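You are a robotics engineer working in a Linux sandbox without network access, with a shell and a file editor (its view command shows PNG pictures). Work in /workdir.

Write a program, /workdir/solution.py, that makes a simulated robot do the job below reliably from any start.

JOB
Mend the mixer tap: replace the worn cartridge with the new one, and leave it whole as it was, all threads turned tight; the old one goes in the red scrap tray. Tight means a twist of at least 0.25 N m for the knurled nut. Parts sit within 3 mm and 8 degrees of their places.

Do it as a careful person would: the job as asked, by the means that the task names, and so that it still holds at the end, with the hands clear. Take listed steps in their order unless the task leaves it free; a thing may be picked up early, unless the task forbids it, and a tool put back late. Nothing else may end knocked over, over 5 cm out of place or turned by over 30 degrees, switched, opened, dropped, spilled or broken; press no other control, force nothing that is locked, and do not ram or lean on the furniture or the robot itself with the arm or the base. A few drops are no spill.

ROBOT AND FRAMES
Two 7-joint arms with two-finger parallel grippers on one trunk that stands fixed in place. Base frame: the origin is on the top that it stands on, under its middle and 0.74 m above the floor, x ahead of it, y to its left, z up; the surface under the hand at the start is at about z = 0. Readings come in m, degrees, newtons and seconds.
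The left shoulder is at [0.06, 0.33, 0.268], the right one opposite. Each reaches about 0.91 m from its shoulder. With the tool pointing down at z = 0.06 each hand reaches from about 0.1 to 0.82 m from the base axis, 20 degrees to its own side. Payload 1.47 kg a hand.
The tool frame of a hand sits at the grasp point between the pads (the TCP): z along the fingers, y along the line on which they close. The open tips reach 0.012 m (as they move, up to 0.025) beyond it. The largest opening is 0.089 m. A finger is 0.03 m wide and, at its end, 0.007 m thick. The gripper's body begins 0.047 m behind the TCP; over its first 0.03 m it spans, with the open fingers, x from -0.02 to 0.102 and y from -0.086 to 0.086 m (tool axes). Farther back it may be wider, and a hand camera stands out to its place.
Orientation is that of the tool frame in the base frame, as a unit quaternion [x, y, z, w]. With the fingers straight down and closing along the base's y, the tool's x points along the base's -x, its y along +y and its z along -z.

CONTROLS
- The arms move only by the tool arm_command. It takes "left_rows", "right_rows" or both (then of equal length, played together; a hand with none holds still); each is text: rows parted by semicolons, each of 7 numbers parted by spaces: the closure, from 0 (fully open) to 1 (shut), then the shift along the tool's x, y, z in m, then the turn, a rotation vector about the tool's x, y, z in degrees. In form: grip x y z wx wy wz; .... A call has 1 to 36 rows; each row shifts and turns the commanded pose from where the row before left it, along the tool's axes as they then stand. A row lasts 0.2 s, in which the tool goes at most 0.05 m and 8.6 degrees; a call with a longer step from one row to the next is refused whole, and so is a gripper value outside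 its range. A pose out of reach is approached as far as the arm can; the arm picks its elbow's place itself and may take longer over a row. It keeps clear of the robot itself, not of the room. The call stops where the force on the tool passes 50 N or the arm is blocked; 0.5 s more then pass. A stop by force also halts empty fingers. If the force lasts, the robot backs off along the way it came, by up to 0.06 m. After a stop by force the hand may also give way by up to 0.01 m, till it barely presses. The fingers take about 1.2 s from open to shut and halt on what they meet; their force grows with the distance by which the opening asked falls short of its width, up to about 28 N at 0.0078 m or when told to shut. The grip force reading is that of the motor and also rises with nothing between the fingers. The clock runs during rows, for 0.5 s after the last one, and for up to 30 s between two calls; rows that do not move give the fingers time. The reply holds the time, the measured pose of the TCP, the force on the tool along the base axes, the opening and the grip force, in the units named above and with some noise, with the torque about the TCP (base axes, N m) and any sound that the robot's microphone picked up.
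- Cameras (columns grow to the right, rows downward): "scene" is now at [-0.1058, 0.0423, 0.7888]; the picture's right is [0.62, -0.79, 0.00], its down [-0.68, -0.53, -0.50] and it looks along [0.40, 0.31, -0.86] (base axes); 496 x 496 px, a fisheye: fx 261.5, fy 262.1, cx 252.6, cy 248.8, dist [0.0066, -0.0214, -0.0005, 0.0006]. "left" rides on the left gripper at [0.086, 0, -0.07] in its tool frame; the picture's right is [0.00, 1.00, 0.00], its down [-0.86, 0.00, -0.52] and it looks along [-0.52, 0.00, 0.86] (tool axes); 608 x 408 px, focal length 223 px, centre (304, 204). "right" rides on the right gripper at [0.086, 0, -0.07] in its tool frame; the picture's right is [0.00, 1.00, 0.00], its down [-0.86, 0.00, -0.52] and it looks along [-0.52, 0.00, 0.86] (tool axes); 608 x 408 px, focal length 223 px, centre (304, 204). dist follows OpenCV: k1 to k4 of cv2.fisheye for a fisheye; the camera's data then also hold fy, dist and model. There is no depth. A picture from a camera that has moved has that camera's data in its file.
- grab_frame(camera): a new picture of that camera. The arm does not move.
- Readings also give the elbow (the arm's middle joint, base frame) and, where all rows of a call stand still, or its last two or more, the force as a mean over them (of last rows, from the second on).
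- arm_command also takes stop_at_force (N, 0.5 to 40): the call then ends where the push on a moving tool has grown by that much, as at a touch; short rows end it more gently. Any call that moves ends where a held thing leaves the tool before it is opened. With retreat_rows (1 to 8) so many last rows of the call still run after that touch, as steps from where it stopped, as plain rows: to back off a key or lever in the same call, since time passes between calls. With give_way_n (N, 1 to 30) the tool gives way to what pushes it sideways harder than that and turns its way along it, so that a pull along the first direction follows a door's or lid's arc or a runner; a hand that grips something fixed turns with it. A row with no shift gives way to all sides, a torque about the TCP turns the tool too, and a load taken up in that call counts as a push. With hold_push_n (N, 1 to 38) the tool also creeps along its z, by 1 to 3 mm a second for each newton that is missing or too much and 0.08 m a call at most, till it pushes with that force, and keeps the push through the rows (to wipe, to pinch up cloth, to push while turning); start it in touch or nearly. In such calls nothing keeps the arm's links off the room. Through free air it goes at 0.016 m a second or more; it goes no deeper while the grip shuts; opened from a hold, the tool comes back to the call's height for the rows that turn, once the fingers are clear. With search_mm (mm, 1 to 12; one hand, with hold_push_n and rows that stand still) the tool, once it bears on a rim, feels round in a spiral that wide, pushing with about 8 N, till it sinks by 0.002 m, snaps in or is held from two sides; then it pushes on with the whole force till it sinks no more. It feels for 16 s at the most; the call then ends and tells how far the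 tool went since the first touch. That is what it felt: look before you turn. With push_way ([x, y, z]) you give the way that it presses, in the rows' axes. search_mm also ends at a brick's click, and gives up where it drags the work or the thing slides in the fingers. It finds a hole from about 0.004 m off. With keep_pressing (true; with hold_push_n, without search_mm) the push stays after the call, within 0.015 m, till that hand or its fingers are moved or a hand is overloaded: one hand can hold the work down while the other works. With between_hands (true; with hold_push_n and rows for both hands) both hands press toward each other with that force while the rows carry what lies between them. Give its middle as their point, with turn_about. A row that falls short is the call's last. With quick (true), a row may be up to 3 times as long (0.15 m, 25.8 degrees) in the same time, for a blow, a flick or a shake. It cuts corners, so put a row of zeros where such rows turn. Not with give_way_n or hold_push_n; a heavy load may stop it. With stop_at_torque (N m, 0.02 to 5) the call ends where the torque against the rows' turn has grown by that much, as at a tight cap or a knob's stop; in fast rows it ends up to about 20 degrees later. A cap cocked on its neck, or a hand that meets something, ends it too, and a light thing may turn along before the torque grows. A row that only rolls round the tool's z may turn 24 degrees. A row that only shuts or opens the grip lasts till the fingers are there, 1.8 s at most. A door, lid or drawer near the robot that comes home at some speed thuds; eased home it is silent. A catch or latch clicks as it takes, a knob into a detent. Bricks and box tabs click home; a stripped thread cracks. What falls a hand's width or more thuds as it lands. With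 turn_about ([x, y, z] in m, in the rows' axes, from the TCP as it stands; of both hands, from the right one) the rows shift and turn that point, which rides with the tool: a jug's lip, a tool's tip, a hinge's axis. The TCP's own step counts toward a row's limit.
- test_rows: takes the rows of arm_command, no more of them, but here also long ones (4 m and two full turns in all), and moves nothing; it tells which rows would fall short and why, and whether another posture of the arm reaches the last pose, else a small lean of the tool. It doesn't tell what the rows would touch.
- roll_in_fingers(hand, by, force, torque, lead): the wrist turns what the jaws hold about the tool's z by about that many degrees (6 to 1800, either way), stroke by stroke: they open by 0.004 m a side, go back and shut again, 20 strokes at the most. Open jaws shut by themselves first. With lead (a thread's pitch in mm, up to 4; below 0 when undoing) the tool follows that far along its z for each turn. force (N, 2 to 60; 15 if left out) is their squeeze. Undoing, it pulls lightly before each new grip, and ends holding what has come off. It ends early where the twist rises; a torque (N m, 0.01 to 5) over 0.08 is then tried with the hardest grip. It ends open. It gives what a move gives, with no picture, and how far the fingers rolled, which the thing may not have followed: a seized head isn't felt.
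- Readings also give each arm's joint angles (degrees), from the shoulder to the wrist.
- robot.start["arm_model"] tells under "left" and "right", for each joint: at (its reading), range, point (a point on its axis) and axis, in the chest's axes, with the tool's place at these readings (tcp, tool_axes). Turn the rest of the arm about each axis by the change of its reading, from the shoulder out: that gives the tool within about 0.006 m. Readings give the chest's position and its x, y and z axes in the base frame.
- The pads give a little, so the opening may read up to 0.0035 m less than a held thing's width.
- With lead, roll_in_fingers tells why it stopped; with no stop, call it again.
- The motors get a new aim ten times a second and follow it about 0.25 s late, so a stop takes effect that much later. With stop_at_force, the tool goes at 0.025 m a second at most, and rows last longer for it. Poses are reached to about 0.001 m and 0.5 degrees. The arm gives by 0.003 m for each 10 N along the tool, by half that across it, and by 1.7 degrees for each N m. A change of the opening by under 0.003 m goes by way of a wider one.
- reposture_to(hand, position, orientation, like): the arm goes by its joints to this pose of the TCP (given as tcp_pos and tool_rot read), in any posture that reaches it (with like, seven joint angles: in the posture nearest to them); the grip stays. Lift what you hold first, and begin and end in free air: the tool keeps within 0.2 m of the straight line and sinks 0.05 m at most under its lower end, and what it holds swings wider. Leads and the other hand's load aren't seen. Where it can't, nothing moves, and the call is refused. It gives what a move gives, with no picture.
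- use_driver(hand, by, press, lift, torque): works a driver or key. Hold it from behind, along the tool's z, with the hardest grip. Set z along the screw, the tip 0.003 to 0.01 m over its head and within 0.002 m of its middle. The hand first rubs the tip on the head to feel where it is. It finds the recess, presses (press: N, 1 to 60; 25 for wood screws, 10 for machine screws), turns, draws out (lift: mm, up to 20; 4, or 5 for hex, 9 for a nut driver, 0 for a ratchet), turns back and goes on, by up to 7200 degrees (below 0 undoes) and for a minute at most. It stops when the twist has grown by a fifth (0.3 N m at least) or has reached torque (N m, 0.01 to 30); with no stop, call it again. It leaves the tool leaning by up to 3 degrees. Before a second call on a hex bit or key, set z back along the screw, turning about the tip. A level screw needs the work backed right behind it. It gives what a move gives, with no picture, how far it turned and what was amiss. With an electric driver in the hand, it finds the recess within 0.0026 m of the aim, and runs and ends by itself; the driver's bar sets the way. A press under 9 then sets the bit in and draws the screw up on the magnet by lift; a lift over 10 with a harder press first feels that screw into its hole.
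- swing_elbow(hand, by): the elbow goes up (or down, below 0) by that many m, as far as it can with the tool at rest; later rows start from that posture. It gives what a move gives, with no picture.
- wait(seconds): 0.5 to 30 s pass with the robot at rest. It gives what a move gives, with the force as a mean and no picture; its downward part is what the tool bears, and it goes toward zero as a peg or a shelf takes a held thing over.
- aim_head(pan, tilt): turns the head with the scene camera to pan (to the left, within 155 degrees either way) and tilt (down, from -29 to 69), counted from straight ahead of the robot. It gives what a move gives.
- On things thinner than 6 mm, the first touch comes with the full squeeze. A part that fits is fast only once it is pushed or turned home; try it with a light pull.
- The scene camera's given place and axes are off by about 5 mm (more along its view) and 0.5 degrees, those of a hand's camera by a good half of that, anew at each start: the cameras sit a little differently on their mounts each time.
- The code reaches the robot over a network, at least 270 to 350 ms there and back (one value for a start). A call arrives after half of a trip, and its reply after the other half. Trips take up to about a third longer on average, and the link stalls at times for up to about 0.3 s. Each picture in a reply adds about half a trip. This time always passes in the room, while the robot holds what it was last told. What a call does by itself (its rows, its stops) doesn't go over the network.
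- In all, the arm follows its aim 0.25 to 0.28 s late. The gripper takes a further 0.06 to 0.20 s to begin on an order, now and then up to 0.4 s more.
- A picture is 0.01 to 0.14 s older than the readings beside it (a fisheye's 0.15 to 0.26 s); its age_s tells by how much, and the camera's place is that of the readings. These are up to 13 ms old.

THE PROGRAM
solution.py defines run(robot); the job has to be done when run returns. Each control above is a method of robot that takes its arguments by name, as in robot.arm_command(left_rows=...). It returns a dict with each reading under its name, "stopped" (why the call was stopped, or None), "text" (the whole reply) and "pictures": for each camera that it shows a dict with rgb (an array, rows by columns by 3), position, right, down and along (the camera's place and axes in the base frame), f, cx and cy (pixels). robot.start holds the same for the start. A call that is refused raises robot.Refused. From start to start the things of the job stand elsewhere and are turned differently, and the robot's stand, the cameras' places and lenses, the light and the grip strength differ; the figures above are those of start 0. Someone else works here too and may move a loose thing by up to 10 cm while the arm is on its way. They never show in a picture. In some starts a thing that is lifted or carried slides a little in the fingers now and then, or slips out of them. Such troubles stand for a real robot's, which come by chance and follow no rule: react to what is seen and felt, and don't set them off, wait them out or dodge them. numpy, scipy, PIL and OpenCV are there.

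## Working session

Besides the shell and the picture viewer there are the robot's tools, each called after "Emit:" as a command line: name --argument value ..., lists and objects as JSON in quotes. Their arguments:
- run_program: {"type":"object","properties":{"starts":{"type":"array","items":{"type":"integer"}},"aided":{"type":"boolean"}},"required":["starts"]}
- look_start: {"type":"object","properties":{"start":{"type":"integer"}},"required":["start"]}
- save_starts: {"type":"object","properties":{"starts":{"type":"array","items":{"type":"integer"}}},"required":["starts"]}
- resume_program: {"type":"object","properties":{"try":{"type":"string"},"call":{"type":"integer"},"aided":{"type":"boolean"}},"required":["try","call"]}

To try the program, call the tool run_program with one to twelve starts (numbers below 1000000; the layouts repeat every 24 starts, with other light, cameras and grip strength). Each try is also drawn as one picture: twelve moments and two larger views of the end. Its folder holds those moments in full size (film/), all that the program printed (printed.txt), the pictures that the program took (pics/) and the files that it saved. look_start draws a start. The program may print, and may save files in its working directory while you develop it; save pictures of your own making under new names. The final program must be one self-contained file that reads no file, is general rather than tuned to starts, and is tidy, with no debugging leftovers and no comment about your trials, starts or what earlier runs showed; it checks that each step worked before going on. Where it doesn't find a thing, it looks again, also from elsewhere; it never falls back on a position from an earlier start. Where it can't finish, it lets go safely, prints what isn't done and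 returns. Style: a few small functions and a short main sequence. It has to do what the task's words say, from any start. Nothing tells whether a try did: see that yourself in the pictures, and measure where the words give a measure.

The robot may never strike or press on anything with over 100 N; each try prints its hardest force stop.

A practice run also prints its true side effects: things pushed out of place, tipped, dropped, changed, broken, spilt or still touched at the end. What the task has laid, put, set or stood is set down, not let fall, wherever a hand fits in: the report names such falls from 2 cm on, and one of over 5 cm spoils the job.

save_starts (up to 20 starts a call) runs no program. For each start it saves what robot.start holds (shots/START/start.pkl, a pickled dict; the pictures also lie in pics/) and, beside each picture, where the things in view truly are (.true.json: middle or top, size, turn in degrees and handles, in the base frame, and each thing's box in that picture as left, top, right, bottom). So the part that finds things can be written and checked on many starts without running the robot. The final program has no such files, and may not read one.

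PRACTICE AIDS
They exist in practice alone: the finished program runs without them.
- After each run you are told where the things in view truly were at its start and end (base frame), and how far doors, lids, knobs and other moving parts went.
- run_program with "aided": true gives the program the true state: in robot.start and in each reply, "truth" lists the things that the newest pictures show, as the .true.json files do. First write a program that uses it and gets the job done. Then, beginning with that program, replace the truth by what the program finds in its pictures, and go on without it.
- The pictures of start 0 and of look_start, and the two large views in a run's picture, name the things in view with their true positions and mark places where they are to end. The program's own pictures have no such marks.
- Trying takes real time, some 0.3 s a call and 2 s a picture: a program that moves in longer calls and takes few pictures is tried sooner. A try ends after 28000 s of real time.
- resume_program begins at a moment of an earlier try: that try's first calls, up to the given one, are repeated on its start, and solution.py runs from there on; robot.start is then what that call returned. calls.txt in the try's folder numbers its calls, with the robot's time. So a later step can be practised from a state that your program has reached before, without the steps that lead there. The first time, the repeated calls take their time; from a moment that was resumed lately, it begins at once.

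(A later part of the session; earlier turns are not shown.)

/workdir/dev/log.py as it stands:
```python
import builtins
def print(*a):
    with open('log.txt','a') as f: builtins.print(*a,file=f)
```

View /workdir/v/m.png

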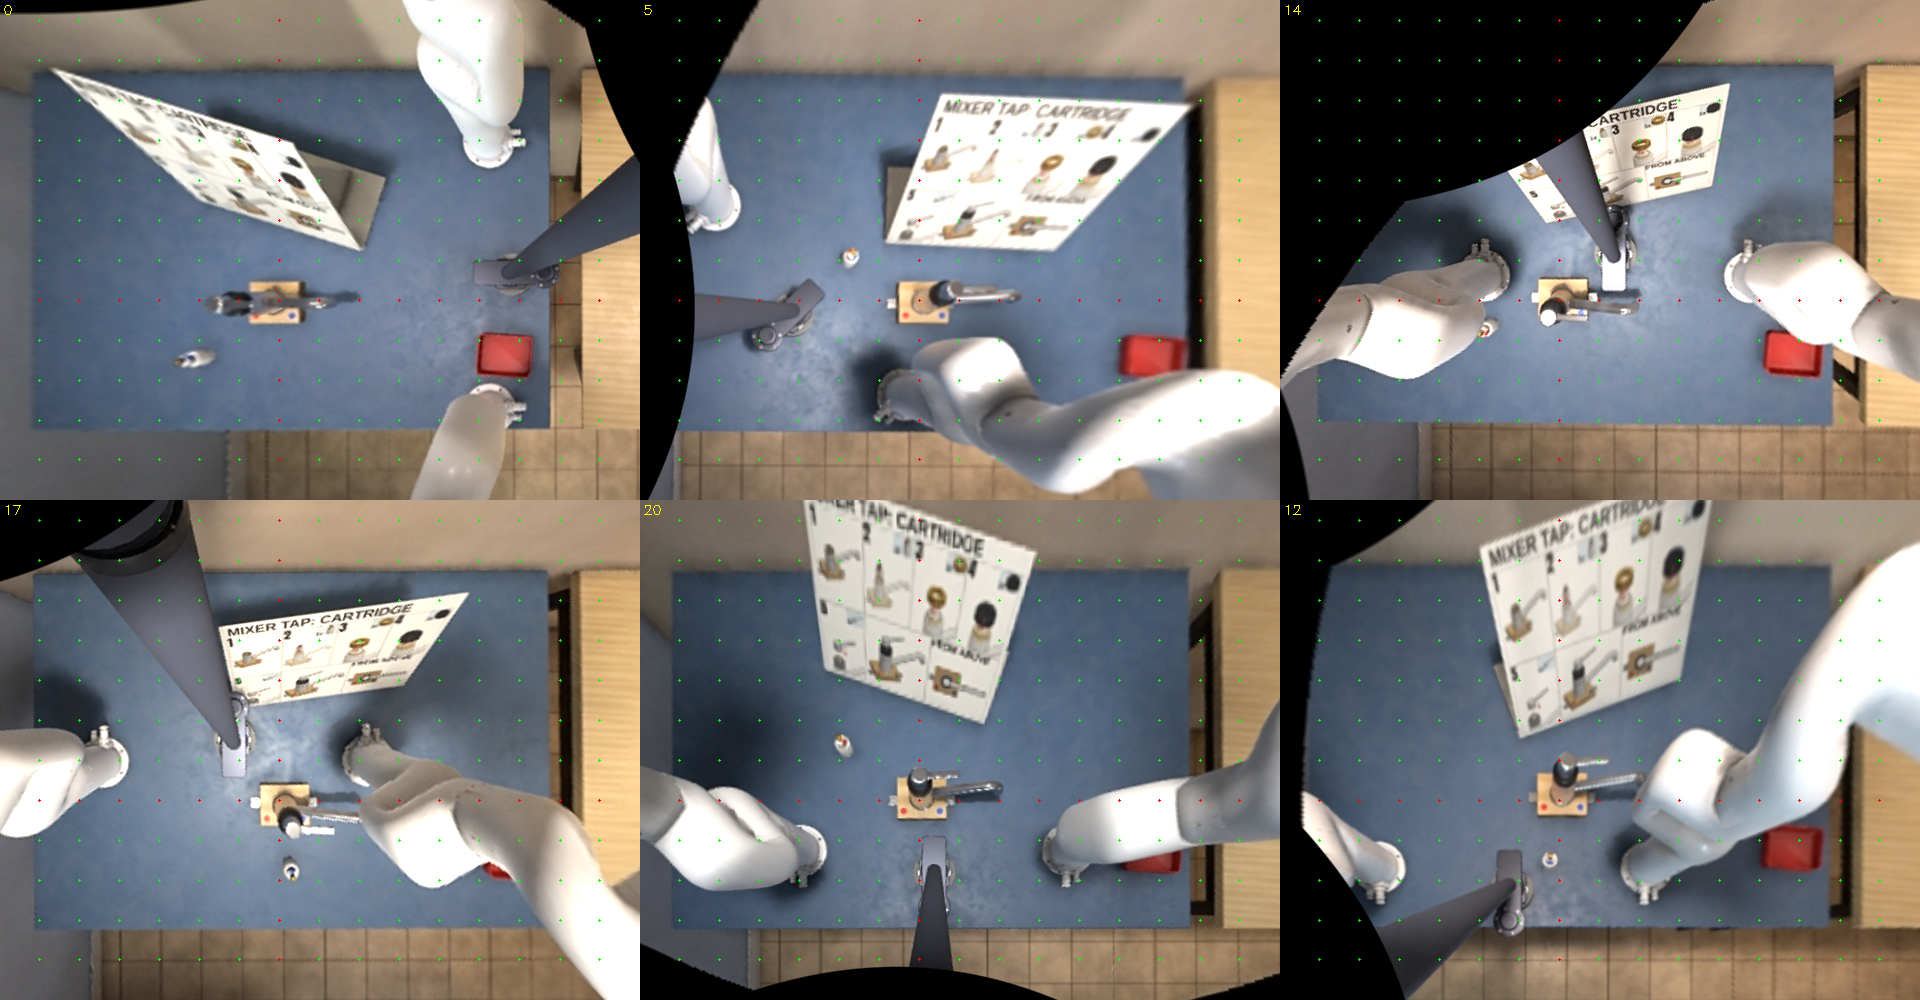

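```bash
cd /workdir && cat > src/a_head.py <<'EOF'
"""Replace the cartridge of a mixer tap and put the tap together again."""
from dataclasses import dataclass

import cv2
import numpy as np
from scipy.optimize import least_squares
from scipy.spatial.transform import Rotation

UP = np.array([0.0, 0.0, 1.0])
HOVER, HIGH = 0.22, 0.35    # tool heights that clear the tap, and the leaflet too
OPENING = 0.089             # of the fingers
PITCH = 0.0015              # of the nut's thread


class Failed(Exception):
    """A step did not work."""


class Slipped(Failed):
    """The held part has left the fingers."""


def unit(angle):
    return np.array([np.cos(np.radians(angle)), np.sin(np.radians(angle)), 0.0])


def bearing(v):
    return np.degrees(np.arctan2(v[1], v[0]))


def wrap(angle):
    return (angle + 180) % 360 - 180


def spin(axis, angle):
    return Rotation.from_rotvec(np.multiply(axis, angle), degrees=True).as_matrix()


def at(p, z):
    return np.array([p[0], p[1], z])


def apart(p, q):
    """Horizontal distance."""
    return np.linalg.norm((np.asarray(p) - q)[..., :2], axis=-1)

EOF
cat > src/b_arm.py <<'EOF'

# ---------------------------------------------------------------- moving

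class Arm:
    """One arm. A heading is the bearing of the hand's camera side; a lean tips the fingers away from the shoulder."""

    def __init__(self, robot, side):
        model = robot.start["arm_model"][side]
        self.robot, self.side, self.reply = robot, side, robot.start
        self.shoulder = np.add(model["point"][0], robot.start["chest position"])
        self.mirror = np.sign(model["axis"][0][2])
        self.grip, self.holds, self.parked = 0.0, None, False

    def read(self, name):
        return self.reply[f"{self.side}_{name}"]

    @property
    def pos(self):
        return np.array(self.read("tcp_pos"))

    @property
    def rot(self):
        return Rotation.from_quat(self.read("tool_rot")).as_matrix()

    def outward(self, p):
        return bearing(p - self.shoulder)

    def turn(self, p, heading):
        """The wrist's roll from the middle of its range."""
        return wrap(heading - self.outward(p))

    def wrist(self, p, lean):
        """Reach and height of the wrist, from the shoulder."""
        s, c = np.sin(np.radians(lean)), np.cos(np.radians(lean))
        return apart(p, self.shoulder) - 0.247 * s - 0.076 * c, p[2] - self.shoulder[2] + 0.247 * c - 0.076 * s

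    def lean(self, p):
        """The least lean with which the hand gets to p."""
        for lean in sorted(range(-40, 50), key=abs):
            reach, height = self.wrist(p, lean)
            if reach > 0.06 and 0.145 < np.hypot(reach, height) < 0.635:
                return lean
        return 90

    def aim(self, p, heading, lean=None):
        lean = self.lean(p) if lean is None else lean
        return spin(unit(self.outward(p) - 90), lean) @ spin(UP, heading) @ np.diag([1.0, -1.0, -1.0])

    def rows(self, poses, step=0.04, turn=8.0):
        """Rows through the poses, the last steps ever shorter."""
        p0, r0, rows = self.pos, self.rot, []
        for k, (p, r) in enumerate(poses):
            twist = Rotation.from_matrix(r0.T @ r).as_rotvec(degrees=True)
            n = int(max(np.linalg.norm(p - p0) / step, np.linalg.norm(twist) / turn)) + 1
            marks = np.append(np.arange(n), [n - 0.4, n - 0.1, n] if k == len(poses) - 1 else n) / n
            rows += [[*((r0 @ spin(twist, a)).T @ (p - p0) * (b - a)), *(twist * (b - a))]
                     for a, b in zip(marks, marks[1:])]
            p0, r0 = p, r
        return rows

    def text(self, rows):
        return {f"{self.side}_rows": "; ".join(" ".join(f"{v:.5f}" for v in (self.grip, *row)) for row in rows)}

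    def call(self, control, **arguments):
        self.reply = getattr(self.robot, control)(**arguments)
        if self.holds and self.read("width") < self.holds.width - 0.008:
            part, self.holds = self.holds, None
            raise Slipped(f"the {part.name} slipped from the fingers")
        return self.reply["stopped"]

    def play(self, rows, **options):
        for k in range(0, len(rows), 36):
            if self.call("arm_command", **self.text(rows[k:k + 36]), **options):
                break
        return self.reply["stopped"]

    def rest(self, n=2, **options):
        return self.play([[0] * 6] * n, **options)

    def fingers(self, gap):
        self.grip = float(np.clip(1 - gap / OPENING, 0, 1))
        self.rest(1)

    def roll(self, angle, step=24.0, pitch=0.0, **options):
        """Turn about the tool's axis, clockwise from above, advancing by pitch a turn."""
        n = int(np.ceil(abs(angle) / step))
        return self.play([[0, 0, pitch * angle / 360 / n, 0, 0, angle / n]] * n, **options)

    def reaches(self, poses):
        return f"{self.side} hand would fall short" not in self.robot.test_rows(**self.text(self.rows(poses, 4, 180)))

    def follow(self, poses, step=0.04):
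        stopped = self.play(self.rows(poses, step))
        if stopped or np.linalg.norm(self.pos - poses[-1][0]) > 0.015:
            raise Failed(f"the {self.side} hand did not get through: {stopped or 'out of reach'}")

    def settle(self, p, r):
        """Go to a pose close by, exactly."""
        for _ in range(4):
            if np.linalg.norm(self.pos - p) < 0.0004 and np.linalg.norm(self.rot - r) < 0.008:
                break
            self.follow([(p, r)], 0.02)

    def feel(self, p, force):
        """Go slowly toward p; tell whether the hand touched something on the way."""
        return bool(self.play(self.rows([(p, self.rot)], 0.004), stop_at_force=force))

    def rise(self, z, step=0.04):
        if self.pos[2] < z - 0.005:
            p = at(self.pos, z)
            self.follow([(p, self.aim(p, bearing(self.rot[:, 0])))], step)

    def swing(self, p, r, joints):
        try:
            self.call("reposture_to", hand=self.side, position=p.tolist(),
                      orientation=Rotation.from_matrix(r).as_quat().tolist(), like=[float(j) for j in joints])
        except self.robot.Refused as refusal:
            raise Failed(f"the {self.side} arm finds no way: {refusal}")

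    def unfold(self, p, heading):
        """Go by the joints to p, with the elbow up in the arm's own plane."""
        upper, fore, lean = 0.2977, 0.3512, self.lean(p)
        reach, height = self.wrist(p, lean)
        d = np.clip(np.hypot(reach, height), 0.1, 0.64)
        lift = np.degrees(np.arctan2(reach, height) - np.arccos((upper**2 + d**2 - fore**2) / (2 * upper * d))) - 10
        bend = 203 - np.degrees(np.arccos((upper**2 + fore**2 - d**2) / (2 * upper * fore)))
        self.parked = False
        self.swing(p, self.aim(p, heading), [self.mirror * self.outward(p), lift, 0, bend, 0,
                                             180 - lift - bend - lean, -self.mirror * self.turn(p, heading)])

    def park(self):
        """Stand upright over the shoulder, out of the way of the other arm and the head camera."""
        if not self.parked:
            self.rise(HIGH)
            out = self.outward(self.pos)
            p = self.shoulder + 0.12 * unit(out) + 0.86 * UP
            self.swing(p, self.aim(p, out, 175), [self.mirror * out, -9, 0, 49, 0, -35, 0])
            self.parked = True

    def travel(self, p, r, z):
        """Go up to z, straight across and down to the pose, keeping the wrist's roll in its range."""
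        heading, start = bearing(r[:, 0]), self.pos
        if not self.parked:
            first, last = self.turn(start, bearing(self.rot[:, 0])), self.turn(p, heading)
            poses = []
            for k in np.linspace(0, 1, 2 + int(apart(p, start) / 0.08 + abs(last - first) / 90)):
                q = at(start + k * (p - start), max(z, start[2] + k * (p[2] - start[2])))
                poses.append((q, self.aim(q, self.outward(q) + first + k * (last - first))))
            if self.reaches(poses + [(p, r)]):
                return self.follow(poses + [(p, r)])
            self.rise(HIGH)
        self.unfold(at(p, max(HIGH, p[2])), heading)
        self.follow([(p, r)])

EOF
cat > src/d_job.py <<'EOF'

# ---------------------------------------------------------------- handling

def fetch(cell, part, arm, place, heading):
    """Close the fingers round the part."""
    p = place.p + part.grip * UP
    r = arm.aim(p, heading)
    arm.fingers(part.width + 0.03)
    cell.travel(arm, at(p, HOVER), arm.aim(at(p, HOVER), heading))
    above = p - r[:, 2] * (part.height - part.grip + 0.035)
    arm.follow([(above, r)])
    arm.settle(above, r)
    dbg_look(cell, arm, 'pregrasp', part)
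    if arm.feel(p, 5) and arm.pos[2] > p[2] + 0.003:
        arm.follow([(above, r)])
        raise Failed(f"the fingers met something over the {part.name}")
    arm.settle(p, r)
    arm.fingers(0)
    if abs(arm.read("width") - part.width) > 0.003:
        raise Failed(f"the fingers did not get the {part.name}")
    arm.holds = part


def release(arm):
    width, arm.holds = arm.read("width"), None
    arm.fingers(width + 0.02)
    arm.follow([(arm.pos - 0.05 * arm.rot[:, 2], arm.rot)], 0.02)
    arm.rise(HOVER)


def lift(cell, arm, by):
    part = arm.holds
    arm.follow([(arm.pos + by * UP, arm.rot)], 0.01)
    arm.rise(HOVER)
    dbg_look(cell, arm, 'lifted', part)


def set_down(cell, arm, spot, heading, lean):
    part = arm.holds
    p = spot + part.grip * UP
    r = arm.aim(p, heading, lean)
    cell.travel(arm, at(p, HOVER), arm.aim(at(p, HOVER), heading))
    dbg_look(cell, arm, 'carried', part)
    arm.follow([(p + 0.025 * UP, r)])
    if not arm.feel(p - 0.015 * UP, 3):
        raise Failed(f"the {part.name} did not come to stand")
    print('touch', part.name, arm.pos, p)
    release(arm)
    dbg_look(cell, arm, 'put', part)


def lay_aside(cell, arm, lean=0, arms=None):
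    part = arm.holds
    spot = cell.free_spot(arms or [arm])
    heading = arm.outward(spot) if lean else min(arm.outward(spot) + np.arange(-90, 91, 15),
                                                 key=lambda h: cell.crowding(arm, spot, h))
    cell.places[part] = Place(spot, 0)
    set_down(cell, arm, spot, heading, lean)


def take_from_tap(cell, part):
    arm, tap = cell.arm, cell.tap
    heading = arm.outward(tap.p)
    if part is HANDLE:
        heading = min(tap.yaw, tap.yaw + 180, key=lambda h: abs(arm.turn(tap.p, h)))
    if part is NUT:
        heading -= STROKE / 2
    fetch(cell, part, arm, Place(at(tap.p, part.seat), tap.yaw), heading)
    if part is NUT:
        unscrew(arm)
    lift(cell, arm, 0.16 - part.seat)
    return arm


def take_from_table(cell, part):
    """Pick the part up with the arm that works at the tap; return the heading that it needs there."""
    for _ in range(3):
        place = cell.find(part)
        p = place.p + part.grip * UP
        arm = cell.arm_for(p)
        lean, twist = arm.lean(p), cell.tap.yaw - place.yaw
        if lean:
            headings = [arm.outward(p)]
        elif part is HANDLE:
            headings = [place.yaw, place.yaw + 180]
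        else:
            headings = arm.outward(p) + np.arange(-150, 151, 15)
        heading = min(headings, key=lambda h: cell.crowding(arm, p, h, part)
                      + part.keyed * strain(cell.arm.turn(cell.tap.p, h + twist)))
        fetch(cell, part, arm, place, heading)
        del cell.places[part]
        lift(cell, arm, 0.03)
        if arm is cell.arm and not lean:
            return heading + twist if part.keyed else arm.outward(cell.tap.p)
        lay_aside(cell, arm, lean, [arm, cell.arm])


STROKE = 200


def regrip(arm, part, angle):
    arm.holds = None
    arm.fingers(part.width + 0.012)
    arm.roll(angle)
    arm.fingers(0)
    arm.holds = part


def unscrew(arm):
    axis = arm.pos
    for k in range(12):
        if k:
            regrip(arm, NUT, STROKE)
        arm.roll(-STROKE, pitch=PITCH)
        p = arm.pos
        print('undo', k, p - axis, arm.read('contact_force'), arm.read('ft_torque'), arm.read('joint angles'))
        if k >= 3:
            arm.play([[0, 0, -0.0015, 0, 0, 0]] * 2 + [[0] * 6] * 2)
            print('  pull', arm.pos - p, arm.read('mean force'))
            if arm.pos[2] - p[2] > 0.002:
                return
            arm.play([[0, 0, 0.003, 0, 0, 0]])
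    raise Failed("the nut does not come off")


def insert(cell, part, heading, depth):
    arm, tap = cell.arm, cell.tap
    goal = at(tap.p, depth + part.grip)
    r = arm.aim(goal, heading)
    cell.travel(arm, at(goal, HOVER), r)
    dbg_look(cell, arm, 'overtap', part)
    above = at(goal, part.entry + part.grip + 0.004)
    arm.follow([(above, r)])
    arm.settle(above, r)
    for k in range(5):
        arm.feel(goal - 0.002 * UP, 4)
        print('insert', part.name, k, np.round((arm.pos - goal) * 1e3, 1), arm.read('contact_force'), extra(arm.reply))
        if arm.pos[2] < goal[2] + 0.0015:
            return
        arm.rest(3, hold_push_n=8, search_mm=4)
        print('  search', np.round((arm.pos - goal) * 1e3, 1), arm.read('contact_force'), extra(arm.reply))
        if arm.pos[2] < goal[2] + 0.0015:
            return
        if part.keyed and k:
            for angle in (8, -16, 8):
                arm.roll(angle, 2, hold_push_n=5, stop_at_torque=0.15)
                print('  wiggle', np.round((arm.pos - goal) * 1e3, 1), extra(arm.reply))
                if arm.pos[2] < goal[2] + 0.0015:
                    return
    raise Failed(f"the {part.name} does not go on")


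def screw_on(cell, arm):
    arm.roll(-STROKE / 2, 12, hold_push_n=3)
    total = 0
    for k in range(14):
        if k:
            regrip(arm, NUT, arm.turn(arm.pos, bearing(arm.rot[:, 0])) - STROKE / 2)
        left = lambda: arm.turn(arm.pos, bearing(arm.rot[:, 0])) + STROKE / 2
        while left() > 5:
            l0 = left()
            stop = arm.roll(l0, 12, PITCH, stop_at_torque=0.12, **({'hold_push_n': 3} if k < 2 else {}))
            total += l0 - left()
            print('screw', k, round(total), arm.pos - cell.tap.p, arm.read('contact_force'), arm.read('ft_torque'), extra(arm.reply))
            if stop:
                for j in range(25):
                    l0 = left()
                    arm.play([[0, 0, 0, 0, 0, 1.5]] + [[0] * 6] * 2)
                    total += l0 - left()
                    print('   step', round(total, 1), arm.read('ft_torque'), arm.read('mean force'), extra(arm.reply))
                    if arm.read('ft_torque')[2] > 0.45:
                        return
                    if j > 2 and abs(arm.read('ft_torque')[2]) < 0.06:
                        break
    raise Failed("the nut does not tighten")


def remove(cell, part):
    lay_aside(cell, take_from_tap(cell, part))


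def scrap(cell):
    arm = take_from_tap(cell, WORN)
    tray = cell.find(TRAY)
    p = tray.p + (0.004 + WORN.grip) * UP
    other = cell.arm_for(p)
    if other is not arm:
        lay_aside(cell, arm, 0, [arm, other])
        place = cell.find(WORN)
        arm = other
        fetch(cell, WORN, arm, place, arm.outward(place.p))
        del cell.places[WORN]
        lift(cell, arm, 0.03)
    set_down(cell, arm, at(p, 0.004), arm.outward(p), arm.lean(p))


def refit(cell, part):
    heading = take_from_table(cell, part)
    insert(cell, part, heading, part.seat + (0.0045 if part is NUT else 0))
    if part is NUT:
        screw_on(cell, cell.arm)
    release(cell.arm)
    dbg_look(cell, cell.arm, 'fitted', part)


def retry(cell, step, *args):
    for k in range(3):
        try:
            return step(cell, *args)
        except Slipped as e:
            print('SLIP', e, [(a.pos, a.reply['t']) for a in cell.arms if not a.parked])
            SUMMARY.append(str(e))
            arm = [a for a in cell.arms if not a.parked][0]
            arm.fingers(1); arm.rise(HOVER)
            part = args[0] if args else WORN
            dbg_look(cell, arm, 'slipped', part)
            t = cell.truth(part)
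            SUMMARY.append(str(t))
            if t['tilt'] > 6: raise Failed('tilted')
            if t['foot_top_z'][0] < 0.01:
                cell.places[part] = Place(at(t['centre'], 0), 0)
                if step is remove: return


def run(robot):
    try:
        cell = Cell(robot)
        for part in (HANDLE, DOME, NUT):
            retry(cell, remove, part)
        retry(cell, scrap)
        for part in (NEW, NUT, DOME, HANDLE):
            retry(cell, refit, part)
        cell.arm.park()
        SUMMARY.append('done')
    except Failed as failure:
        print('FAILED', failure)
        SUMMARY.append('FAILED ' + str(failure))
    builtins.print(SUMMARY)
EOF
cat > dev/aided_cell.py <<'EOF'

import pickle, os
np.set_printoptions(suppress=True, linewidth=200, precision=4)
SUMMARY=[]
def extra(r): return [l[:160] for l in r['text'].split('\n') if not l.startswith(('t:','left_','right_','chest','head','left joints','right joints'))]
@dataclass(frozen=True)
class Part:
    name: str
    width: float
    grip: float
    height: float
    seat: float
    entry: float
    keyed: bool
    tname: str
HANDLE=Part('handle',0.036,0.0265,0.034,0.133,0.149,True,'tap handle')
DOME=Part('dome',0.054,0.0255,0.028,0.103,0.149,False,'trim dome')
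NUT=Part('nut',0.048,0.025,0.016,0.105,0.149,False,'nut')
WORN=Part('worn cartridge',0.024,0.063,0.069,0.080,0.113,True,'worn')
NEW=Part('new cartridge',0.024,0.063,0.069,0.080,0.113,True,'new cart')
TRAY=Part('tray',0,0,0.03,0,0,False,'scrap')
@dataclass
class Place:
    p: np.ndarray
    yaw: float
def strain(turn): return (abs(turn)/150)**4*0.01
def project(P,X):
    d=(np.asarray(X,float)-P['position'])@np.array([P['right'],P['down'],P['along']]).T
    x,y,z=d[...,0],d[...,1],d[...,2]
    if P.get('model')=='fisheye':
        r=np.hypot(x,y)+1e-9; t=np.arctan2(r,z); k=P['dist']
        s=t*(1+k[0]*t**2+k[1]*t**4+k[2]*t**6+k[3]*t**8)/r
        return np.stack([P['cx']+P['f']*s*x,P['cy']+P['fy']*s*y],-1)
    z=np.where(z>1e-3,z,1e-6)
    return np.stack([P['cx']+P['f']*x/z,P['cy']+P['f']*y/z],-1)
N=[0]
def dbg_look(cell,arm,tag,part,cam=None):
    r=cell.robot.grab_frame(camera=cam or arm.side)
    P=r['pictures'][cam or arm.side]; T=r.get('truth',[])
    for t in T: cell.seen[t['name']]=t
    os.makedirs('data',exist_ok=True); N[0]+=1
    pickle.dump(dict(P=P,truth=T,seen=dict(cell.seen),tag=tag,part=part and part.name,side=arm.side,pos=arm.pos,rot=arm.rot,width=arm.read('width')),open('data/%03d_%s.pkl'%(N[0],tag),'wb'))
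    t=[t for t in T if part and part.tname in t['name']]
    if t and 'centre' in t[0]:
        t=t[0]; c=np.array(t['centre'])-(0.0315*unit(t['yaw']) if part is HANDLE else 0)
        print('LOOK',N[0],tag,part.name,'t',arm.reply['t'],t['centre'],t['yaw'],t['tilt'],t['foot_top_z'],'in tool',np.round(arm.rot.T@(c-arm.pos)*1e3,1),'ryaw %.0f'%wrap(t['yaw']-bearing(arm.rot[:,0])),'w',arm.read('width'),'J',arm.read('joint angles'))
    else: print('LOOK',N[0],tag,part and part.name,'unseen')
    return P
CELL=0.01
GRID=np.stack(np.meshgrid(np.arange(-0.5,1.1,CELL),np.arange(-1,1,CELL),[0.],indexing='ij'),-1)[:,:,0]
class Cell:
    def __init__(s,robot):
        s.robot=robot; s.arms=[Arm(robot,h) for h in ('left','right')]; s.seen={t['name']:t for t in robot.start['truth']}; s.places={}
        for a in s.arms: a.park()
        s.bare=np.zeros(GRID.shape[:2],bool)
        for pan in (-50,50,0):
            robot.aim_head(pan=pan,tilt=69)
            P=dbg_look(s,s.arms[0],'survey',None,'scene')
            uv=project(P,GRID).astype(np.float32); im=cv2.remap(P['rgb'],uv[...,0],uv[...,1],cv2.INTER_LINEAR).astype(float)
            w=np.log((im[...,0]+4)/(im[...,2]+4)); ref=np.percentile(w[apart(GRID,0)<0.3],25)
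            s.bare|=(w<ref+0.22)
        n,lab,st,_=cv2.connectedComponentsWithStats(s.bare.astype(np.uint8)); s.bare=lab==1+np.argmax(st[1:,4])
        cv2.imwrite('bare.png',s.bare.astype(np.uint8)*255)
        T=s.seen; s.tap=Place(at(T['trim dome']['centre'],0),T['tap handle']['yaw'])
        s.places[NEW]=Place(at(T['new cartridge']['centre'],0),0)
        s.places[TRAY]=Place(s.tap.p+spin(UP,s.tap.yaw)@[0.56,-0.13,0],0)
        s.arm=min(s.arms,key=lambda a:s.effort(a,at(s.tap.p,0.13))*2+s.effort(a,at(s.places[TRAY].p,0.07)))
        a=s.arm; print('arm',a.side)
        for turn in (0,90,-90):
            p=at(s.tap.p,0.24); s.travel(a,p,a.aim(p,a.outward(p)+turn)); dbg_look(s,a,'calib',HANDLE)
    def effort(s,arm,p):
        other=[a for a in s.arms if a is not arm][0]
        return abs(arm.lean(p))+apart(p,arm.shoulder)+100*(apart(p,other.shoulder)<0.26)
    def arm_for(s,p):
        return min(s.arms,key=lambda a:s.effort(a,p)-(a is s.arm))
    def clearance(s,points):
        m=s.bare.copy()
        for part,pl in s.places.items():
            if part is not TRAY: m|=apart(GRID,pl.p)<0.05
        d=(cv2.distanceTransform(m.astype(np.uint8),cv2.DIST_L2,5)-cv2.distanceTransform((~m).astype(np.uint8),cv2.DIST_L2,5))*CELL
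        ij=np.clip(np.round((points-GRID[0,0])[...,:2]/CELL).astype(int),0,np.array(m.shape)-1)
        return d[ij[...,0],ij[...,1]]
    def crowding(s,arm,p,heading,part=None):
        body=np.array([[x,y,0] for x in (-0.04,0,0.05,0.1) for y in (-0.08,0,0.08)])@spin(UP,heading).T+p
        tips=np.array([[0,y,0] for y in (-0.05,0.05)])@spin(UP,heading).T+p
        c=np.maximum(0,0.03-s.clearance(body)).sum()+strain(arm.turn(p,heading))
        return c+sum(np.maximum(0,0.05-apart(tips,pl.p)).sum() for q,pl in s.places.items() if q is not part)
    def free_spot(s,arms):
        room=np.minimum(s.clearance(GRID),0.12)
        for part,pl in s.places.items():
            room=np.minimum(room,apart(GRID,pl.p)-(0.04 if part is HANDLE else 0))
        cost=apart(GRID,s.tap.p)-6*room
        for a in s.arms:
            r=apart(GRID,a.shoulder); cost+=5*np.maximum(0,0.28-r)+5*(a in arms)*np.maximum(0,r-0.6)
        spot=GRID.reshape(-1,3)[np.argmin(cost)]; print('spot',spot,room.ravel()[np.argmin(cost)])
        return spot
    def travel(s,arm,p,r):
        for a in s.arms:
            if a is not arm: a.park()
        line=np.linspace(arm.pos,p,20); far=apart(line,s.tap.p)>0.2
        low=apart(arm.pos,p)<0.05 or (s.clearance(line)[far]>0.08).all()
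        arm.travel(p,r,HOVER if low else HIGH)
    def truth(s,part):
        return [t for n,t in s.seen.items() if part.tname in n][0]
    def find(s,part):
        if part is TRAY: return s.places[TRAY]
        p=at(s.places[part].p,HOVER); arm=s.arm_for(at(p,part.grip))
        s.travel(arm,p,arm.aim(p,arm.outward(p))); dbg_look(s,arm,'find',part)
        t=s.truth(part); c=at(t['centre'],0)-(0.0315*unit(t['yaw']) if part is HANDLE else 0)
        if apart(c,p)>0.01: SUMMARY.append('moved %s by %.3f'%(part.name,apart(c,p)))
        s.places[part]=Place(c,t['yaw']); return s.places[part]
EOF
cat > mka.sh <<'EOF'
#!/bin/bash
cd /workdir; cat src/a_head.py dev/log.py src/b_arm.py dev/aided_cell.py src/d_job.py > solution.py; python3 -m py_compile solution.py
EOF
chmod +x mka.sh; ./mka.sh; grep -ho "'name': '[a-z ]*'\|   [a-z]* [a-z]* \[" runs/01[1-5]*/printed.txt | sort | uniq -c
```

```text
      8    knurled nut [
     16    new cartridge [
     16    tap handle [
     16    trim dome [
      9    worn cartridge [
      7 'name': 'new cartridge'
```

Emit:
run_program --starts '[2,5,14,23]' --aided true

```text
start 2: the program ran to its end; ended at 318 s after 176 calls; force stops 0; side effects: none; picture: runs/019_start2/film.png
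truly, at the start (base frame, m): new cartridge middle [0.534, 0.164, 0.035], turned -47.0 degrees; tap handle middle [0.548, 0.065, 0.15], turned 180.0 degrees; trim dome middle [0.58, 0.065, 0.117], turned 180.0 degrees; scrap top [0.02, 0.195, 0.004], turned 176.0 degrees; leaflet middle [0.581, -0.182, 0.133], turned 162.0 degrees
truly, at the end (base frame, m): new cartridge middle [0.479, 0.214, 0.035], turned -41.0 degrees; tap handle middle [0.383, 0.174, 0.017], turned 153.0 degrees; knurled nut middle [0.522, 0.28, 0.008], turned -77.0 degrees; trim dome middle [0.66, 0.279, 0.014], turned -173.0 degrees; worn cartridge middle [0.026, 0.217, 0.039], turned 105.0 degrees; scrap top [0.02, 0.195, 0.004], turned 176.0 degrees; leaflet middle [0.581, -0.182, 0.133], turned 162.0 degrees
['FAILED the fingers did not get the new cartridge']

start 5: the program ran to its end; ended at 727 s after 380 calls; force stops 0; side effects: mt lever is still touched; picture: runs/019_start5/film.png
truly, at the start (base frame, m): new cartridge middle [0.199, 0.001, 0.035], turned -94.0 degrees; tap handle middle [0.274, -0.224, 0.15], turned -45.0 degrees; trim dome middle [0.251, -0.202, 0.117], turned -45.0 degrees; scrap top [0.555, -0.69, 0.004], turned -49.0 degrees; leaflet middle [0.508, -0.122, 0.133], turned -47.0 degrees
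truly, at the end (base frame, m): new cartridge middle [0.251, -0.202, 0.114], turned -45.0 degrees; tap handle middle [0.272, -0.225, 0.152], turned -48.0 degrees; trim dome middle [0.251, -0.202, 0.117], turned -45.0 degrees; worn cartridge middle [0.555, -0.69, 0.039], turned -116.0 degrees; scrap top [0.555, -0.69, 0.004], turned -49.0 degrees; leaflet middle [0.508, -0.122, 0.133], turned -47.0 degrees
['the nut slipped from the fingers', "{'name': 'knurled nut', 'centre': [0.251, -0.202, 0.118], 'size': [0.048, 0.048, 0.016], 'yaw': -84.0, 'tilt': 0, 'foot_top_z': [0.11, 0.126]}", 'the nut slipped from the fingers', "{'name': 'knurled nut', 'centre': [0.137, -0.073, 0.008], 'size': [0.048, 0.048, 0.016], 'yaw': 155.0, 'tilt': 0, 'foot_top_z': [0.0, 0.016]}", 'FAILED the handle does not go on']

start 14: the program ran to its end; ended at 257 s after 145 calls; force stops 1, the hardest at 57 N; side effects: mt worn is still touched; picture: runs/019_start14/film.png
truly, at the start (base frame, m): new cartridge middle [0.184, -0.313, 0.035], turned -112.0 degrees; tap handle middle [0.115, -0.098, 0.15], turned 90.0 degrees; trim dome middle [0.115, -0.13, 0.117], turned 90.0 degrees
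truly, at the end (base frame, m): new cartridge middle [0.184, -0.313, 0.035], turned -112.0 degrees; tap handle middle [0.312, -0.089, 0.017], turned 43.0 degrees; knurled nut middle [0.32, 0.05, 0.008], turned 120.0 degrees; trim dome middle [0.201, 0.05, 0.014], turned 85.0 degrees; worn cartridge middle [0.109, 0.058, 0.139], turned 142.0 degrees; scrap top [0.245, 0.43, 0.004], turned 86.0 degrees; leaflet middle [-0.211, 0.01, 0.133], turned 103.0 degrees; red scrap tray middle [0.245, 0.43, 0.015], turned 86.0 degrees
['FAILED the right hand did not get through: stopped in row 4 (right hand): the force on the tool passed its limit at 57 N (the readings are from after the stop); the commanded pose is now the measured one']

start 23: the program ran to its end; ended at 274 s after 154 calls; force stops 0; side effects: none; picture: runs/019_start23/film.png
truly, at the start (base frame, m): new cartridge middle [0.148, -0.227, 0.035], turned 86.0 degrees; tap handle middle [0.235, -0.152, 0.15], turned -90.0 degrees; trim dome middle [0.235, -0.12, 0.117], turned -90.0 degrees; scrap top [0.105, -0.68, 0.004], turned -94.0 degrees; leaflet middle [0.57, -0.179, 0.133], turned -80.0 degrees
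truly, at the end (base frame, m): new cartridge middle [0.148, -0.227, 0.035], turned 86.0 degrees; tap handle middle [0.078, -0.081, 0.017], turned -94.0 degrees; knurled nut middle [0.342, -0.29, 0.008], turned -111.0 degrees; trim dome middle [0.28, 0.06, 0.014], turned -80.0 degrees; worn cartridge middle [0.105, -0.681, 0.039], turned 137.0 degrees; leaflet middle [0.57, -0.179, 0.133], turned -80.0 degrees
['FAILED the fingers met something over the new cartridge']
```

```bash
cd /workdir && cut -c1-260 runs/019_start5/log.txt | sed 's/J \[.*//' 
```

```text
LOOK 1 survey None unseen
LOOK 2 survey None unseen
LOOK 3 survey None unseen
arm right
LOOK 4 calib handle t 22.6 [0.274, -0.224, 0.15] -45.0 3 [0.13, 0.17] in tool [-0.4  0.4 90.3] ryaw -79 w 0.0888 
LOOK 5 calib handle t 27.8 [0.274, -0.224, 0.15] -45.0 3 [0.13, 0.17] in tool [-0.1  1.9 88.7] ryaw -169 w 0.0888 
LOOK 6 calib handle t 35.2 [0.274, -0.224, 0.15] -45.0 3 [0.13, 0.17] in tool [-0.3 -2.4 92.8] ryaw 11 w 0.0888 
LOOK 7 pregrasp handle t 47.4 [0.274, -0.224, 0.15] -45.0 3 [0.13, 0.17] in tool [ 0.1 -0.4 51.9] ryaw -0 w 0.0658 
LOOK 8 lifted handle t 63.0 [0.273, -0.224, 0.211] -45.0 3 [0.192, 0.231] in tool [-0.3 -0.7  8.7] ryaw 0 w 0.036 
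spot [0.27 0.1  0.  ] 0.11999999731779099
LOOK 9 carried handle t 70.2 [0.284, 0.128, 0.212] 64.0 3 [0.192, 0.232] in tool [-0.  -0.1  8. ] ryaw -0 w 0.036 
touch handle [0.2694 0.0994 0.0246] [0.27   0.1    0.0265]
LOOK 10 put handle t 81.5 [0.283, 0.127, 0.017] 64.0 0 [0.0, 0.034] in tool [ -1.3  -1.5 203.2] ryaw 0 w 0.0558 
LOOK 11 pregrasp dome t 96.6 [0.251, -0.202, 0.117] -45.0 0 [0.103, 0.131] in tool [-0.1  0.  48.4] ryaw -79 w 0.084 
LOOK 12 lifted dome t 112.9 [0.25, -0.202, 0.209] -45.0 1 [0.195, 0.223] in tool [ 0.2  0.1 11.2] ryaw -79 w 0.0529 
spot [ 0.46 -0.49  0.  ] 0.11999999731779099
LOOK 13 carried dome t 119.0 [0.46, -0.49, 0.206] -101.0 0 [0.192, 0.221] in tool [ 0.9 -0.6 11.3] ryaw -79 w 0.0529 
touch dome [ 0.4611 -0.4915  0.0254] [ 0.46   -0.49    0.0255]
LOOK 14 put dome t 130.2 [0.462, -0.492, 0.014] -101.0 0 [0.0, 0.028] in tool [  0.9   1.3 206.2] ryaw -79 w 0.0733 
LOOK 15 pregrasp nut t 145.7 [0.251, -0.202, 0.113] -45.0 0 [0.105, 0.121] in tool [-0.2 -0.3 42.5] ryaw 21 w 0.0782 
undo 0 [ 0.0006 -0.0007  0.001 ] [4.8, -1.6, -0.9] [-0.16, 0.08, -0.06] [45.3, -45.7, -12.9, 169.9, -11.2, 55.7, -91.5]
undo 1 [ 0.0005 -0.0007  0.0025] [7.8, -1.0, 0.7] [-0.22, 0.16, -0.05] [45.5, -46.2, -13.2, 169.9, -11.4, 56.0, -91.1]
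undo 2 [ 0.0005 -0.001   0.0022] [2.9, -1.0, 0.4] [0.07, -0.16, -0.04] [45.8, -46.1, -13.7, 169.8, -11.7, 56.1, -91.3]
undo 3 [ 0.0005 -0.001   0.0031] [3.9, -0.2, -1.6] [-0.02, -0.25, -0.05] [45.8, -46.2, -13.5, 169.7, -11.7, 56.3, -90.5]
  pull [-0.0001  0.      0.    ] [7.57, 1.58, -8.99]
undo 4 [ 0.0007 -0.0008  0.005 ] [3.4, -0.3, -0.6] [0.0, -0.18, -0.02] [46.1, -46.6, -13.7, 169.6, -12.0, 56.7, -90.9]
  pull [0. 0. 0.] [5.54, 0.57, -5.77]
undo 5 [ 0.     -0.0006  0.006 ] [3.9, -0.5, -0.2] [0.01, -0.1, -0.01] [46.4, -46.6, -13.9, 169.4, -11.9, 57.1, -90.8]
  pull [ 0.0003 -0.0002  0.0018] [4.43, -0.14, -2.63]
undo 6 [-0.0001 -0.0003  0.0058] [0.9, -0.1, -0.6] [0.01, -0.02, -0.03] [46.4, -46.9, -14.1, 169.6, -11.9, 57.0, -90.7]
  pull [-0.0003 -0.0001  0.0028] [2.49, 0.72, -0.75]
SLIP the nut slipped from the fingers [(array([ 0.2505, -0.202 ,  0.1951]), 228.7)]
LOOK 16 slipped nut t 232.5 [0.251, -0.202, 0.118] -84.0 0 [0.11, 0.126] in tool [ -0.9   0.2 101.7] ryaw 142 w 0.0888 
LOOK 17 pregrasp nut t 249.5 [0.251, -0.202, 0.118] -84.0 0 [0.11, 0.126] in tool [-0.5 -0.1 37.8] ryaw -18 w 0.0778 
undo 0 [ 0.0001  0.0006 -0.0004] [2.9, 2.6, 0.0] [-0.01, 0.06, -0.55] [37.7, -45.5, -4.7, 170.7, -4.0, 54.4, -96.6]
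undo 1 [ 0.      0.0006 -0.0004] [2.6, 1.2, 0.2] [0.14, -0.06, -0.62] [38.0, -45.5, -4.8, 170.7, -4.3, 54.5, -96.0]
undo 2 [-0.0002  0.0008  0.003 ] [1.7, 5.1, 1.1] [0.09, -0.07, -0.47] [38.3, -45.9, -5.1, 170.3, -4.3, 55.3, -96.0]
undo 3 [0.0001 0.0001 0.003 ] [3.8, -1.3, 0.0] [-0.03, 0.08, -0.39] [39.0, -46.3, -6.1, 170.5, -5.4, 55.2, -95.3]
  pull [-0.0007 -0.0001  0.0025] [3.49, 0.02, -1.82]
LOOK 18 lifted nut t 297.9 [0.251, -0.201, 0.204] -83.0 1 [0.195, 0.212] in tool [ 0.8  0.2 15.9] ryaw 143 w 0.0472 
spot [ 0.13 -0.06  0.  ] 0.09209777413162504
SLIP the nut slipped from the fingers [(array([ 0.1296, -0.0604,  0.2198]), 304.2)]
LOOK 19 slipped nut t 306.5 [0.137, -0.073, 0.008] 155.0 0 [0.0, 0.016] in tool [  5.1  13.9 211.7] ryaw 139 w 0.089 
LOOK 20 pregrasp worn cartridge t 319.4 [0.251, -0.202, 0.115] -45.0 0 [0.08, 0.149] in tool [-0.8 -0.1 69.3] ryaw -79 w 0.0538 
LOOK 21 lifted worn cartridge t 334.3 [0.251, -0.202, 0.194] -46.0 0 [0.16, 0.229] in tool [-0.2  0.3 29.6] ryaw -80 w 0.0233 
LOOK 22 carried worn cartridge t 341.6 [0.554, -0.69, 0.191] -116.0 0 [0.156, 0.226] in tool [-0.5  0.1 29.4] ryaw -80 w 0.0233 
touch worn cartridge [ 0.5553 -0.6906  0.0677] [ 0.5551 -0.6899  0.067 ]
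LOOK 23 put worn cartridge t 352.3 [0.555, -0.69, 0.039] -116.0 0 [0.004, 0.073] in tool [ -1.4   0.5 180.5] ryaw -80 w 0.0435 
LOOK 24 find new cartridge t 360.4 [0.199, 0.001, 0.035] -94.0 0 [0.0, 0.069] in tool [  2.3   0.3 184.8] ryaw -161 w 0.0435 
LOOK 25 pregrasp new cartridge t 372.9 [0.199, 0.001, 0.035] -94.0 0 [0.0, 0.069] in tool [-0.   0.9 68.8] ryaw -146 w 0.0535 
LOOK 26 lifted new cartridge t 388.9 [0.2, 0.003, 0.193] -94.0 0 [0.158, 0.227] in tool [ 1.1  0.2 27.6] ryaw -146 w 0.024 
LOOK 27 overtap new cartridge t 394.3 [0.25, -0.203, 0.191] -45.0 0 [0.157, 0.226] in tool [ 0.1 -0.2 28.5] ryaw -146 w 0.024 
insert new cartridge 0 [-0.1  0.1 31.8] [0.3, 0.0, -0.1] ["stopped in row 3 (right hand): the force on the tool changed by as much as was asked; the commanded pose now lies on the row's line, as far along as the tool go"]
  search [ 0.5 -0.6 -0.4] [-1.0, -0.1, 1.1] ['the right tool went since the first touch: [0.0001, -0.0011, 0.0001]', 'stopped in row 3 (right hand): it sank and bears again, or is held from two sides; the commanded pose is now the measured one']
LOOK 28 fitted new cartridge t 416.0 [0.251, -0.202, 0.115] -45.0 0 [0.08, 0.149] in tool [  1.3  -1.  103.7] ryaw -146 w 0.0433 
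LOOK 29 find nut t 419.9 [0.137, -0.073, 0.008] 155.0 0 [0.0, 0.016] in tool [ -0.3   1.4 212.2] ryaw 82 w 0.0433 
LOOK 30 pregrasp nut t 433.0 [0.137, -0.073, 0.008] 155.0 0 [0.0, 0.016] in tool [-1.   0.1 43.6] ryaw 97 w 0.0776 
LOOK 31 lifted nut t 444.4 [0.136, -0.073, 0.202] 155.0 0 [0.194, 0.21] in tool [-1.1 -0.1 16.9] ryaw 97 w 0.0472 
LOOK 32 overtap nut t 448.2 [0.25, -0.203, 0.203] 135.0 0 [0.195, 0.211] in tool [-1.  -0.2 17. ] ryaw 101 w 0.0467 
insert nut 0 [0.5 0.5 0.2] [-0.3, 0.3, 0.2] ["stopped in row 13 (right hand): the force on the tool changed by as much as was asked; the commanded pose now lies on the row's line, as far along as the tool g"]
screw 0 198 [ 0.0002 -0.0003  0.1302] [-0.8, -4.1, 4.4] [0.01, 0.06, 0.06] []
screw 1 398 [ 0.0002 -0.0005  0.1278] [3.3, -5.1, 1.0] [-0.03, 0.02, 0.06] []
screw 2 597 [ 0.0002 -0.0003  0.1265] [3.7, -7.8, 2.6] [-0.17, -0.09, 0.02] []
screw 3 796 [ 0.0006 -0.0005  0.1265] [4.1, 3.2, 0.6] [0.1, 0.26, -0.06] ['stopped in row 17 (right hand): the torque grew by the amount asked; the commanded pose is now the measured one']
   step 796.9 [-0.15, 0.79, -0.12] [0.7, -0.06, 2.48] []
   step 798.6 [0.25, -0.93, 0.02] [0.26, 0.06, 0.52] []
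   step 799.8 [0.32, -0.7, -0.04] [-0.05, -0.87, 0.87] []
   step 801.4 [0.22, -0.75, 0.01] [3.64, -1.12, 0.36] []
screw 4 804 [ 0.0006 -0.0004  0.1262] [3.7, 1.2, 1.1] [-0.75, 0.97, -0.05] ['stopped in row 2 (right hand): the torque grew by the amount asked; the commanded pose is now the measured one']
   step 805.9 [0.81, -0.88, -0.06] [0.27, -0.6, 2.46] []
   step 807.4 [0.71, -0.61, -0.02] [-0.21, -0.45, 2.6] []
   step 808.5 [-0.01, -0.34, 0.09] [-0.58, -0.18, 2.64] []
   step 810.1 [-0.09, -0.12, 0.04] [-0.17, 0.39, 2.26] []
screw 4 812 [ 0.0006 -0.0007  0.1263] [-3.6, -1.5, 1.9] [0.22, -0.34, 0.05] ['stopped in row 2 (right hand): the torque grew by the amount asked; the commanded pose is now the measured one']
   step 813.6 [0.33, -0.61, 0.06] [-0.04, -0.18, 1.99] []
   step 815.2 [-0.49, 0.73, -0.05] [-0.25, -0.81, 2.63] []
   step 816.6 [0.25, -0.18, 0.02] [-0.13, -0.35, 2.41] []
   step 818.3 [0.73, -0.78, -0.08] [-0.84, 0.25, 2.57] []
   step 819.8 [-0.86, 1.86, -0.07] [0.63, 0.88, 1.05] []
   step 821.0 [-0.5, 0.76, -0.09] [0.92, 0.9, -0.92] []
   step 822.5 [0.58, -1.23, 0.14] [1.3, 0.23, -3.04] []
   step 824.2 [-0.46, 1.46, -0.06] [1.25, -3.91, -1.51] []
   step 825.7 [-0.43, 1.33, -0.1] [0.62, 0.2, -2.52] []
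   step 827.2 [0.38, -0.67, 0.08] [0.28, 0.42, -2.97] []
   step 828.8 [0.25, -0.51, 0.03] [0.6, 0.65, -3.32] []
screw 4 1001 [0.0001 0.0008 0.1263] [-18.3, -8.1, 15.9] [0.47, -1.45, 0.24] []
screw 5 1098 [-0.0005  0.0001  0.1264] [0.5, -2.3, 2.3] [0.13, 0.08, 0.15] ['stopped in row 10 (right hand): the torque grew by the amount asked; the commanded pose is now the measured one']
   step 1099.0 [0.01, 0.01, 0.33] [0.42, -0.4, 0.32] []
   step 1100.3 [0.08, 0.04, 0.56] [0.86, -0.36, 0.04] []
LOOK 33 fitted nut t 563.9 [0.251, -0.202, 0.113] 114.0 0 [0.105, 0.121] in tool [ -1.2  -0.3 106.6] ryaw 80 w 0.0669 
LOOK 34 find dome t 569.8 [0.462, -0.492, 0.014] -101.0 0 [0.0, 0.028] in tool [  3.6  -0.5 207. ] ryaw -79 w 0.0669 
LOOK 35 pregrasp dome t 582.2 [0.462, -0.492, 0.014] -101.0 0 [0.0, 0.028] in tool [-0.2 -0.4 49.7] ryaw -79 w 0.084 
LOOK 36 lifted dome t 598.9 [0.463, -0.493, 0.209] -101.0 0 [0.195, 0.223] in tool [ 0.1  0.4 11.9] ryaw -79 w 0.0527 
LOOK 37 overtap dome t 604.9 [0.25, -0.202, 0.206] -45.0 0 [0.192, 0.22] in tool [-0.1  0.4 12. ] ryaw -79 w 0.0527 
insert dome 0 [0.  0.5 0.6] [2.1, -0.5, -0.2] ['heard: snap', "stopped in row 15 (right hand): the force on the tool changed by as much as was asked; the commanded pose now lies on the row's line, as far along as the tool g"]
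LOOK 38 fitted dome t 621.5 [0.251, -0.202, 0.117] -45.0 0 [0.103, 0.131] in tool [  1.   -0.1 102.4] ryaw -79 w 0.0727 
LOOK 39 find handle t 626.9 [0.283, 0.127, 0.017] 64.0 0 [0.0, 0.034] in tool [ -2.8   0.7 204.1] ryaw 0 w 0.0727 
LOOK 40 pregrasp handle t 639.3 [0.283, 0.127, 0.017] 64.0 0 [0.0, 0.034] in tool [-0.7  1.  52.9] ryaw 0 w 0.0664 
LOOK 41 lifted handle t 655.4 [0.284, 0.126, 0.21] 65.0 1 [0.193, 0.228] in tool [ 0.1  0.1 10.5] ryaw 1 w 0.0359 
LOOK 42 overtap handle t 662.4 [0.274, -0.221, 0.21] -44.0 1 [0.193, 0.228] in tool [-0.5 -0.4  9.6] ryaw 1 w 0.0359 
insert handle 0 [0.  0.3 2. ] [0.3, -1.0, 0.0] ["stopped in row 7 (right hand): the force on the tool changed by as much as was asked; the commanded pose now lies on the row's line, as far along as the tool go"]
  search [ 0.3 -0.1  1.9] [-0.9, 0.9, 0.6] ['the right tool went since the first touch: [0.0002, -0.0005, 0.0]', 'stopped in row 3 (right hand): it sank and bears again, or is held from two sides; the commanded pose is now the measured one']
insert handle 1 [ 0.3 -0.1  1.9] [-0.4, -0.2, 0.2] ["stopped in row 3 (right hand): the force on the tool changed by as much as was asked; the commanded pose now lies on the row's line, as far along as the tool go"]
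  search [ 0.1 -0.7  1.9] [0.1, 0.7, -0.3] ['the right tool went since the first touch: [-0.0005, -0.0006, 0.0001]', 'stopped in row 3 (right hand): it sank and bears again, or is held from two sides; the commanded pose is now the measured one']
  wiggle [ 0.1 -0.4  1.9] ['stopped in row 4 (right hand): the torque grew by the amount asked; the commanded pose is now the measured one']
  wiggle [ 0.2 -0.3  1.9] ['stopped in row 7 (right hand): the torque grew by the amount asked; the commanded pose is now the measured one']
  wiggle [ 0.3 -0.3  1.9] []
insert handle 2 [ 0.2 -0.3  1.9] [-0.1, 0.2, 0.8] ["stopped in row 3 (right hand): the force on the tool changed by as much as was asked; the commanded pose now lies on the row's line, as far along as the tool go"]
  search [ 0.1 -0.6  1.9] [-0.4, 1.4, 0.9] ['the right tool went since the first touch: [-0.0001, -0.0005, 0.0001]', 'stopped in row 3 (right hand): it sank and bears again, or is held from two sides; the commanded pose is now the measured one']
  wiggle [ 0.  -0.5  1.9] ['stopped in row 4 (right hand): the torque grew by the amount asked; the commanded pose is now the measured one']
  wiggle [ 0.2 -0.3  1.9] ['stopped in row 7 (right hand): the torque grew by the amount asked; the commanded pose is now the measured one']
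  wiggle [ 0.3 -0.3  1.9] []
insert handle 3 [ 0.2 -0.3  1.9] [-0.8, 0.0, 2.0] ["stopped in row 3 (right hand): the force on the tool changed by as much as was asked; the commanded pose now lies on the row's line, as far along as the tool go"]
  search [ 0.1 -0.8  1.9] [0.1, 0.8, 0.2] ['the right tool went since the first touch: [-0.0001, -0.0004, 0.0001]', 'stopped in row 3 (right hand): it sank and bears again, or is held from two sides; the commanded pose is now the measured one']
  wiggle [ 0.1 -0.6  1.9] ['stopped in row 4 (right hand): the torque grew by the amount asked; the commanded pose is now the measured one']
  wiggle [ 0.1 -0.4  1.9] ['stopped in row 7 (right hand): the torque grew by the amount asked; the commanded pose is now the measured one']
  wiggle [ 0.2 -0.4  1.8] []
insert handle 4 [ 0.1 -0.5  1.9] [-0.3, -0.1, 1.2] ["stopped in row 2 (right hand): the force on the tool changed by as much as was asked; the commanded pose now lies on the row's line, as far along as the tool go"]
  search [ 0.  -0.8  1.9] [0.2, 1.2, 0.3] ['the right tool went since the first touch: [-0.0001, -0.0004, 0.0001]', 'stopped in row 3 (right hand): it sank and bears again, or is held from two sides; the commanded pose is now the measured one']
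  wiggle [-0.1 -0.6  1.9] ['stopped in row 4 (right hand): the torque grew by the amount asked; the commanded pose is now the measured one']
  wiggle [ 0.  -0.5  1.8] ['stopped in row 7 (right hand): the torque grew by the amount asked; the commanded pose is now the measured one']
  wiggle [ 0.1 -0.6  1.8] []
FAILED the handle does not go on
```

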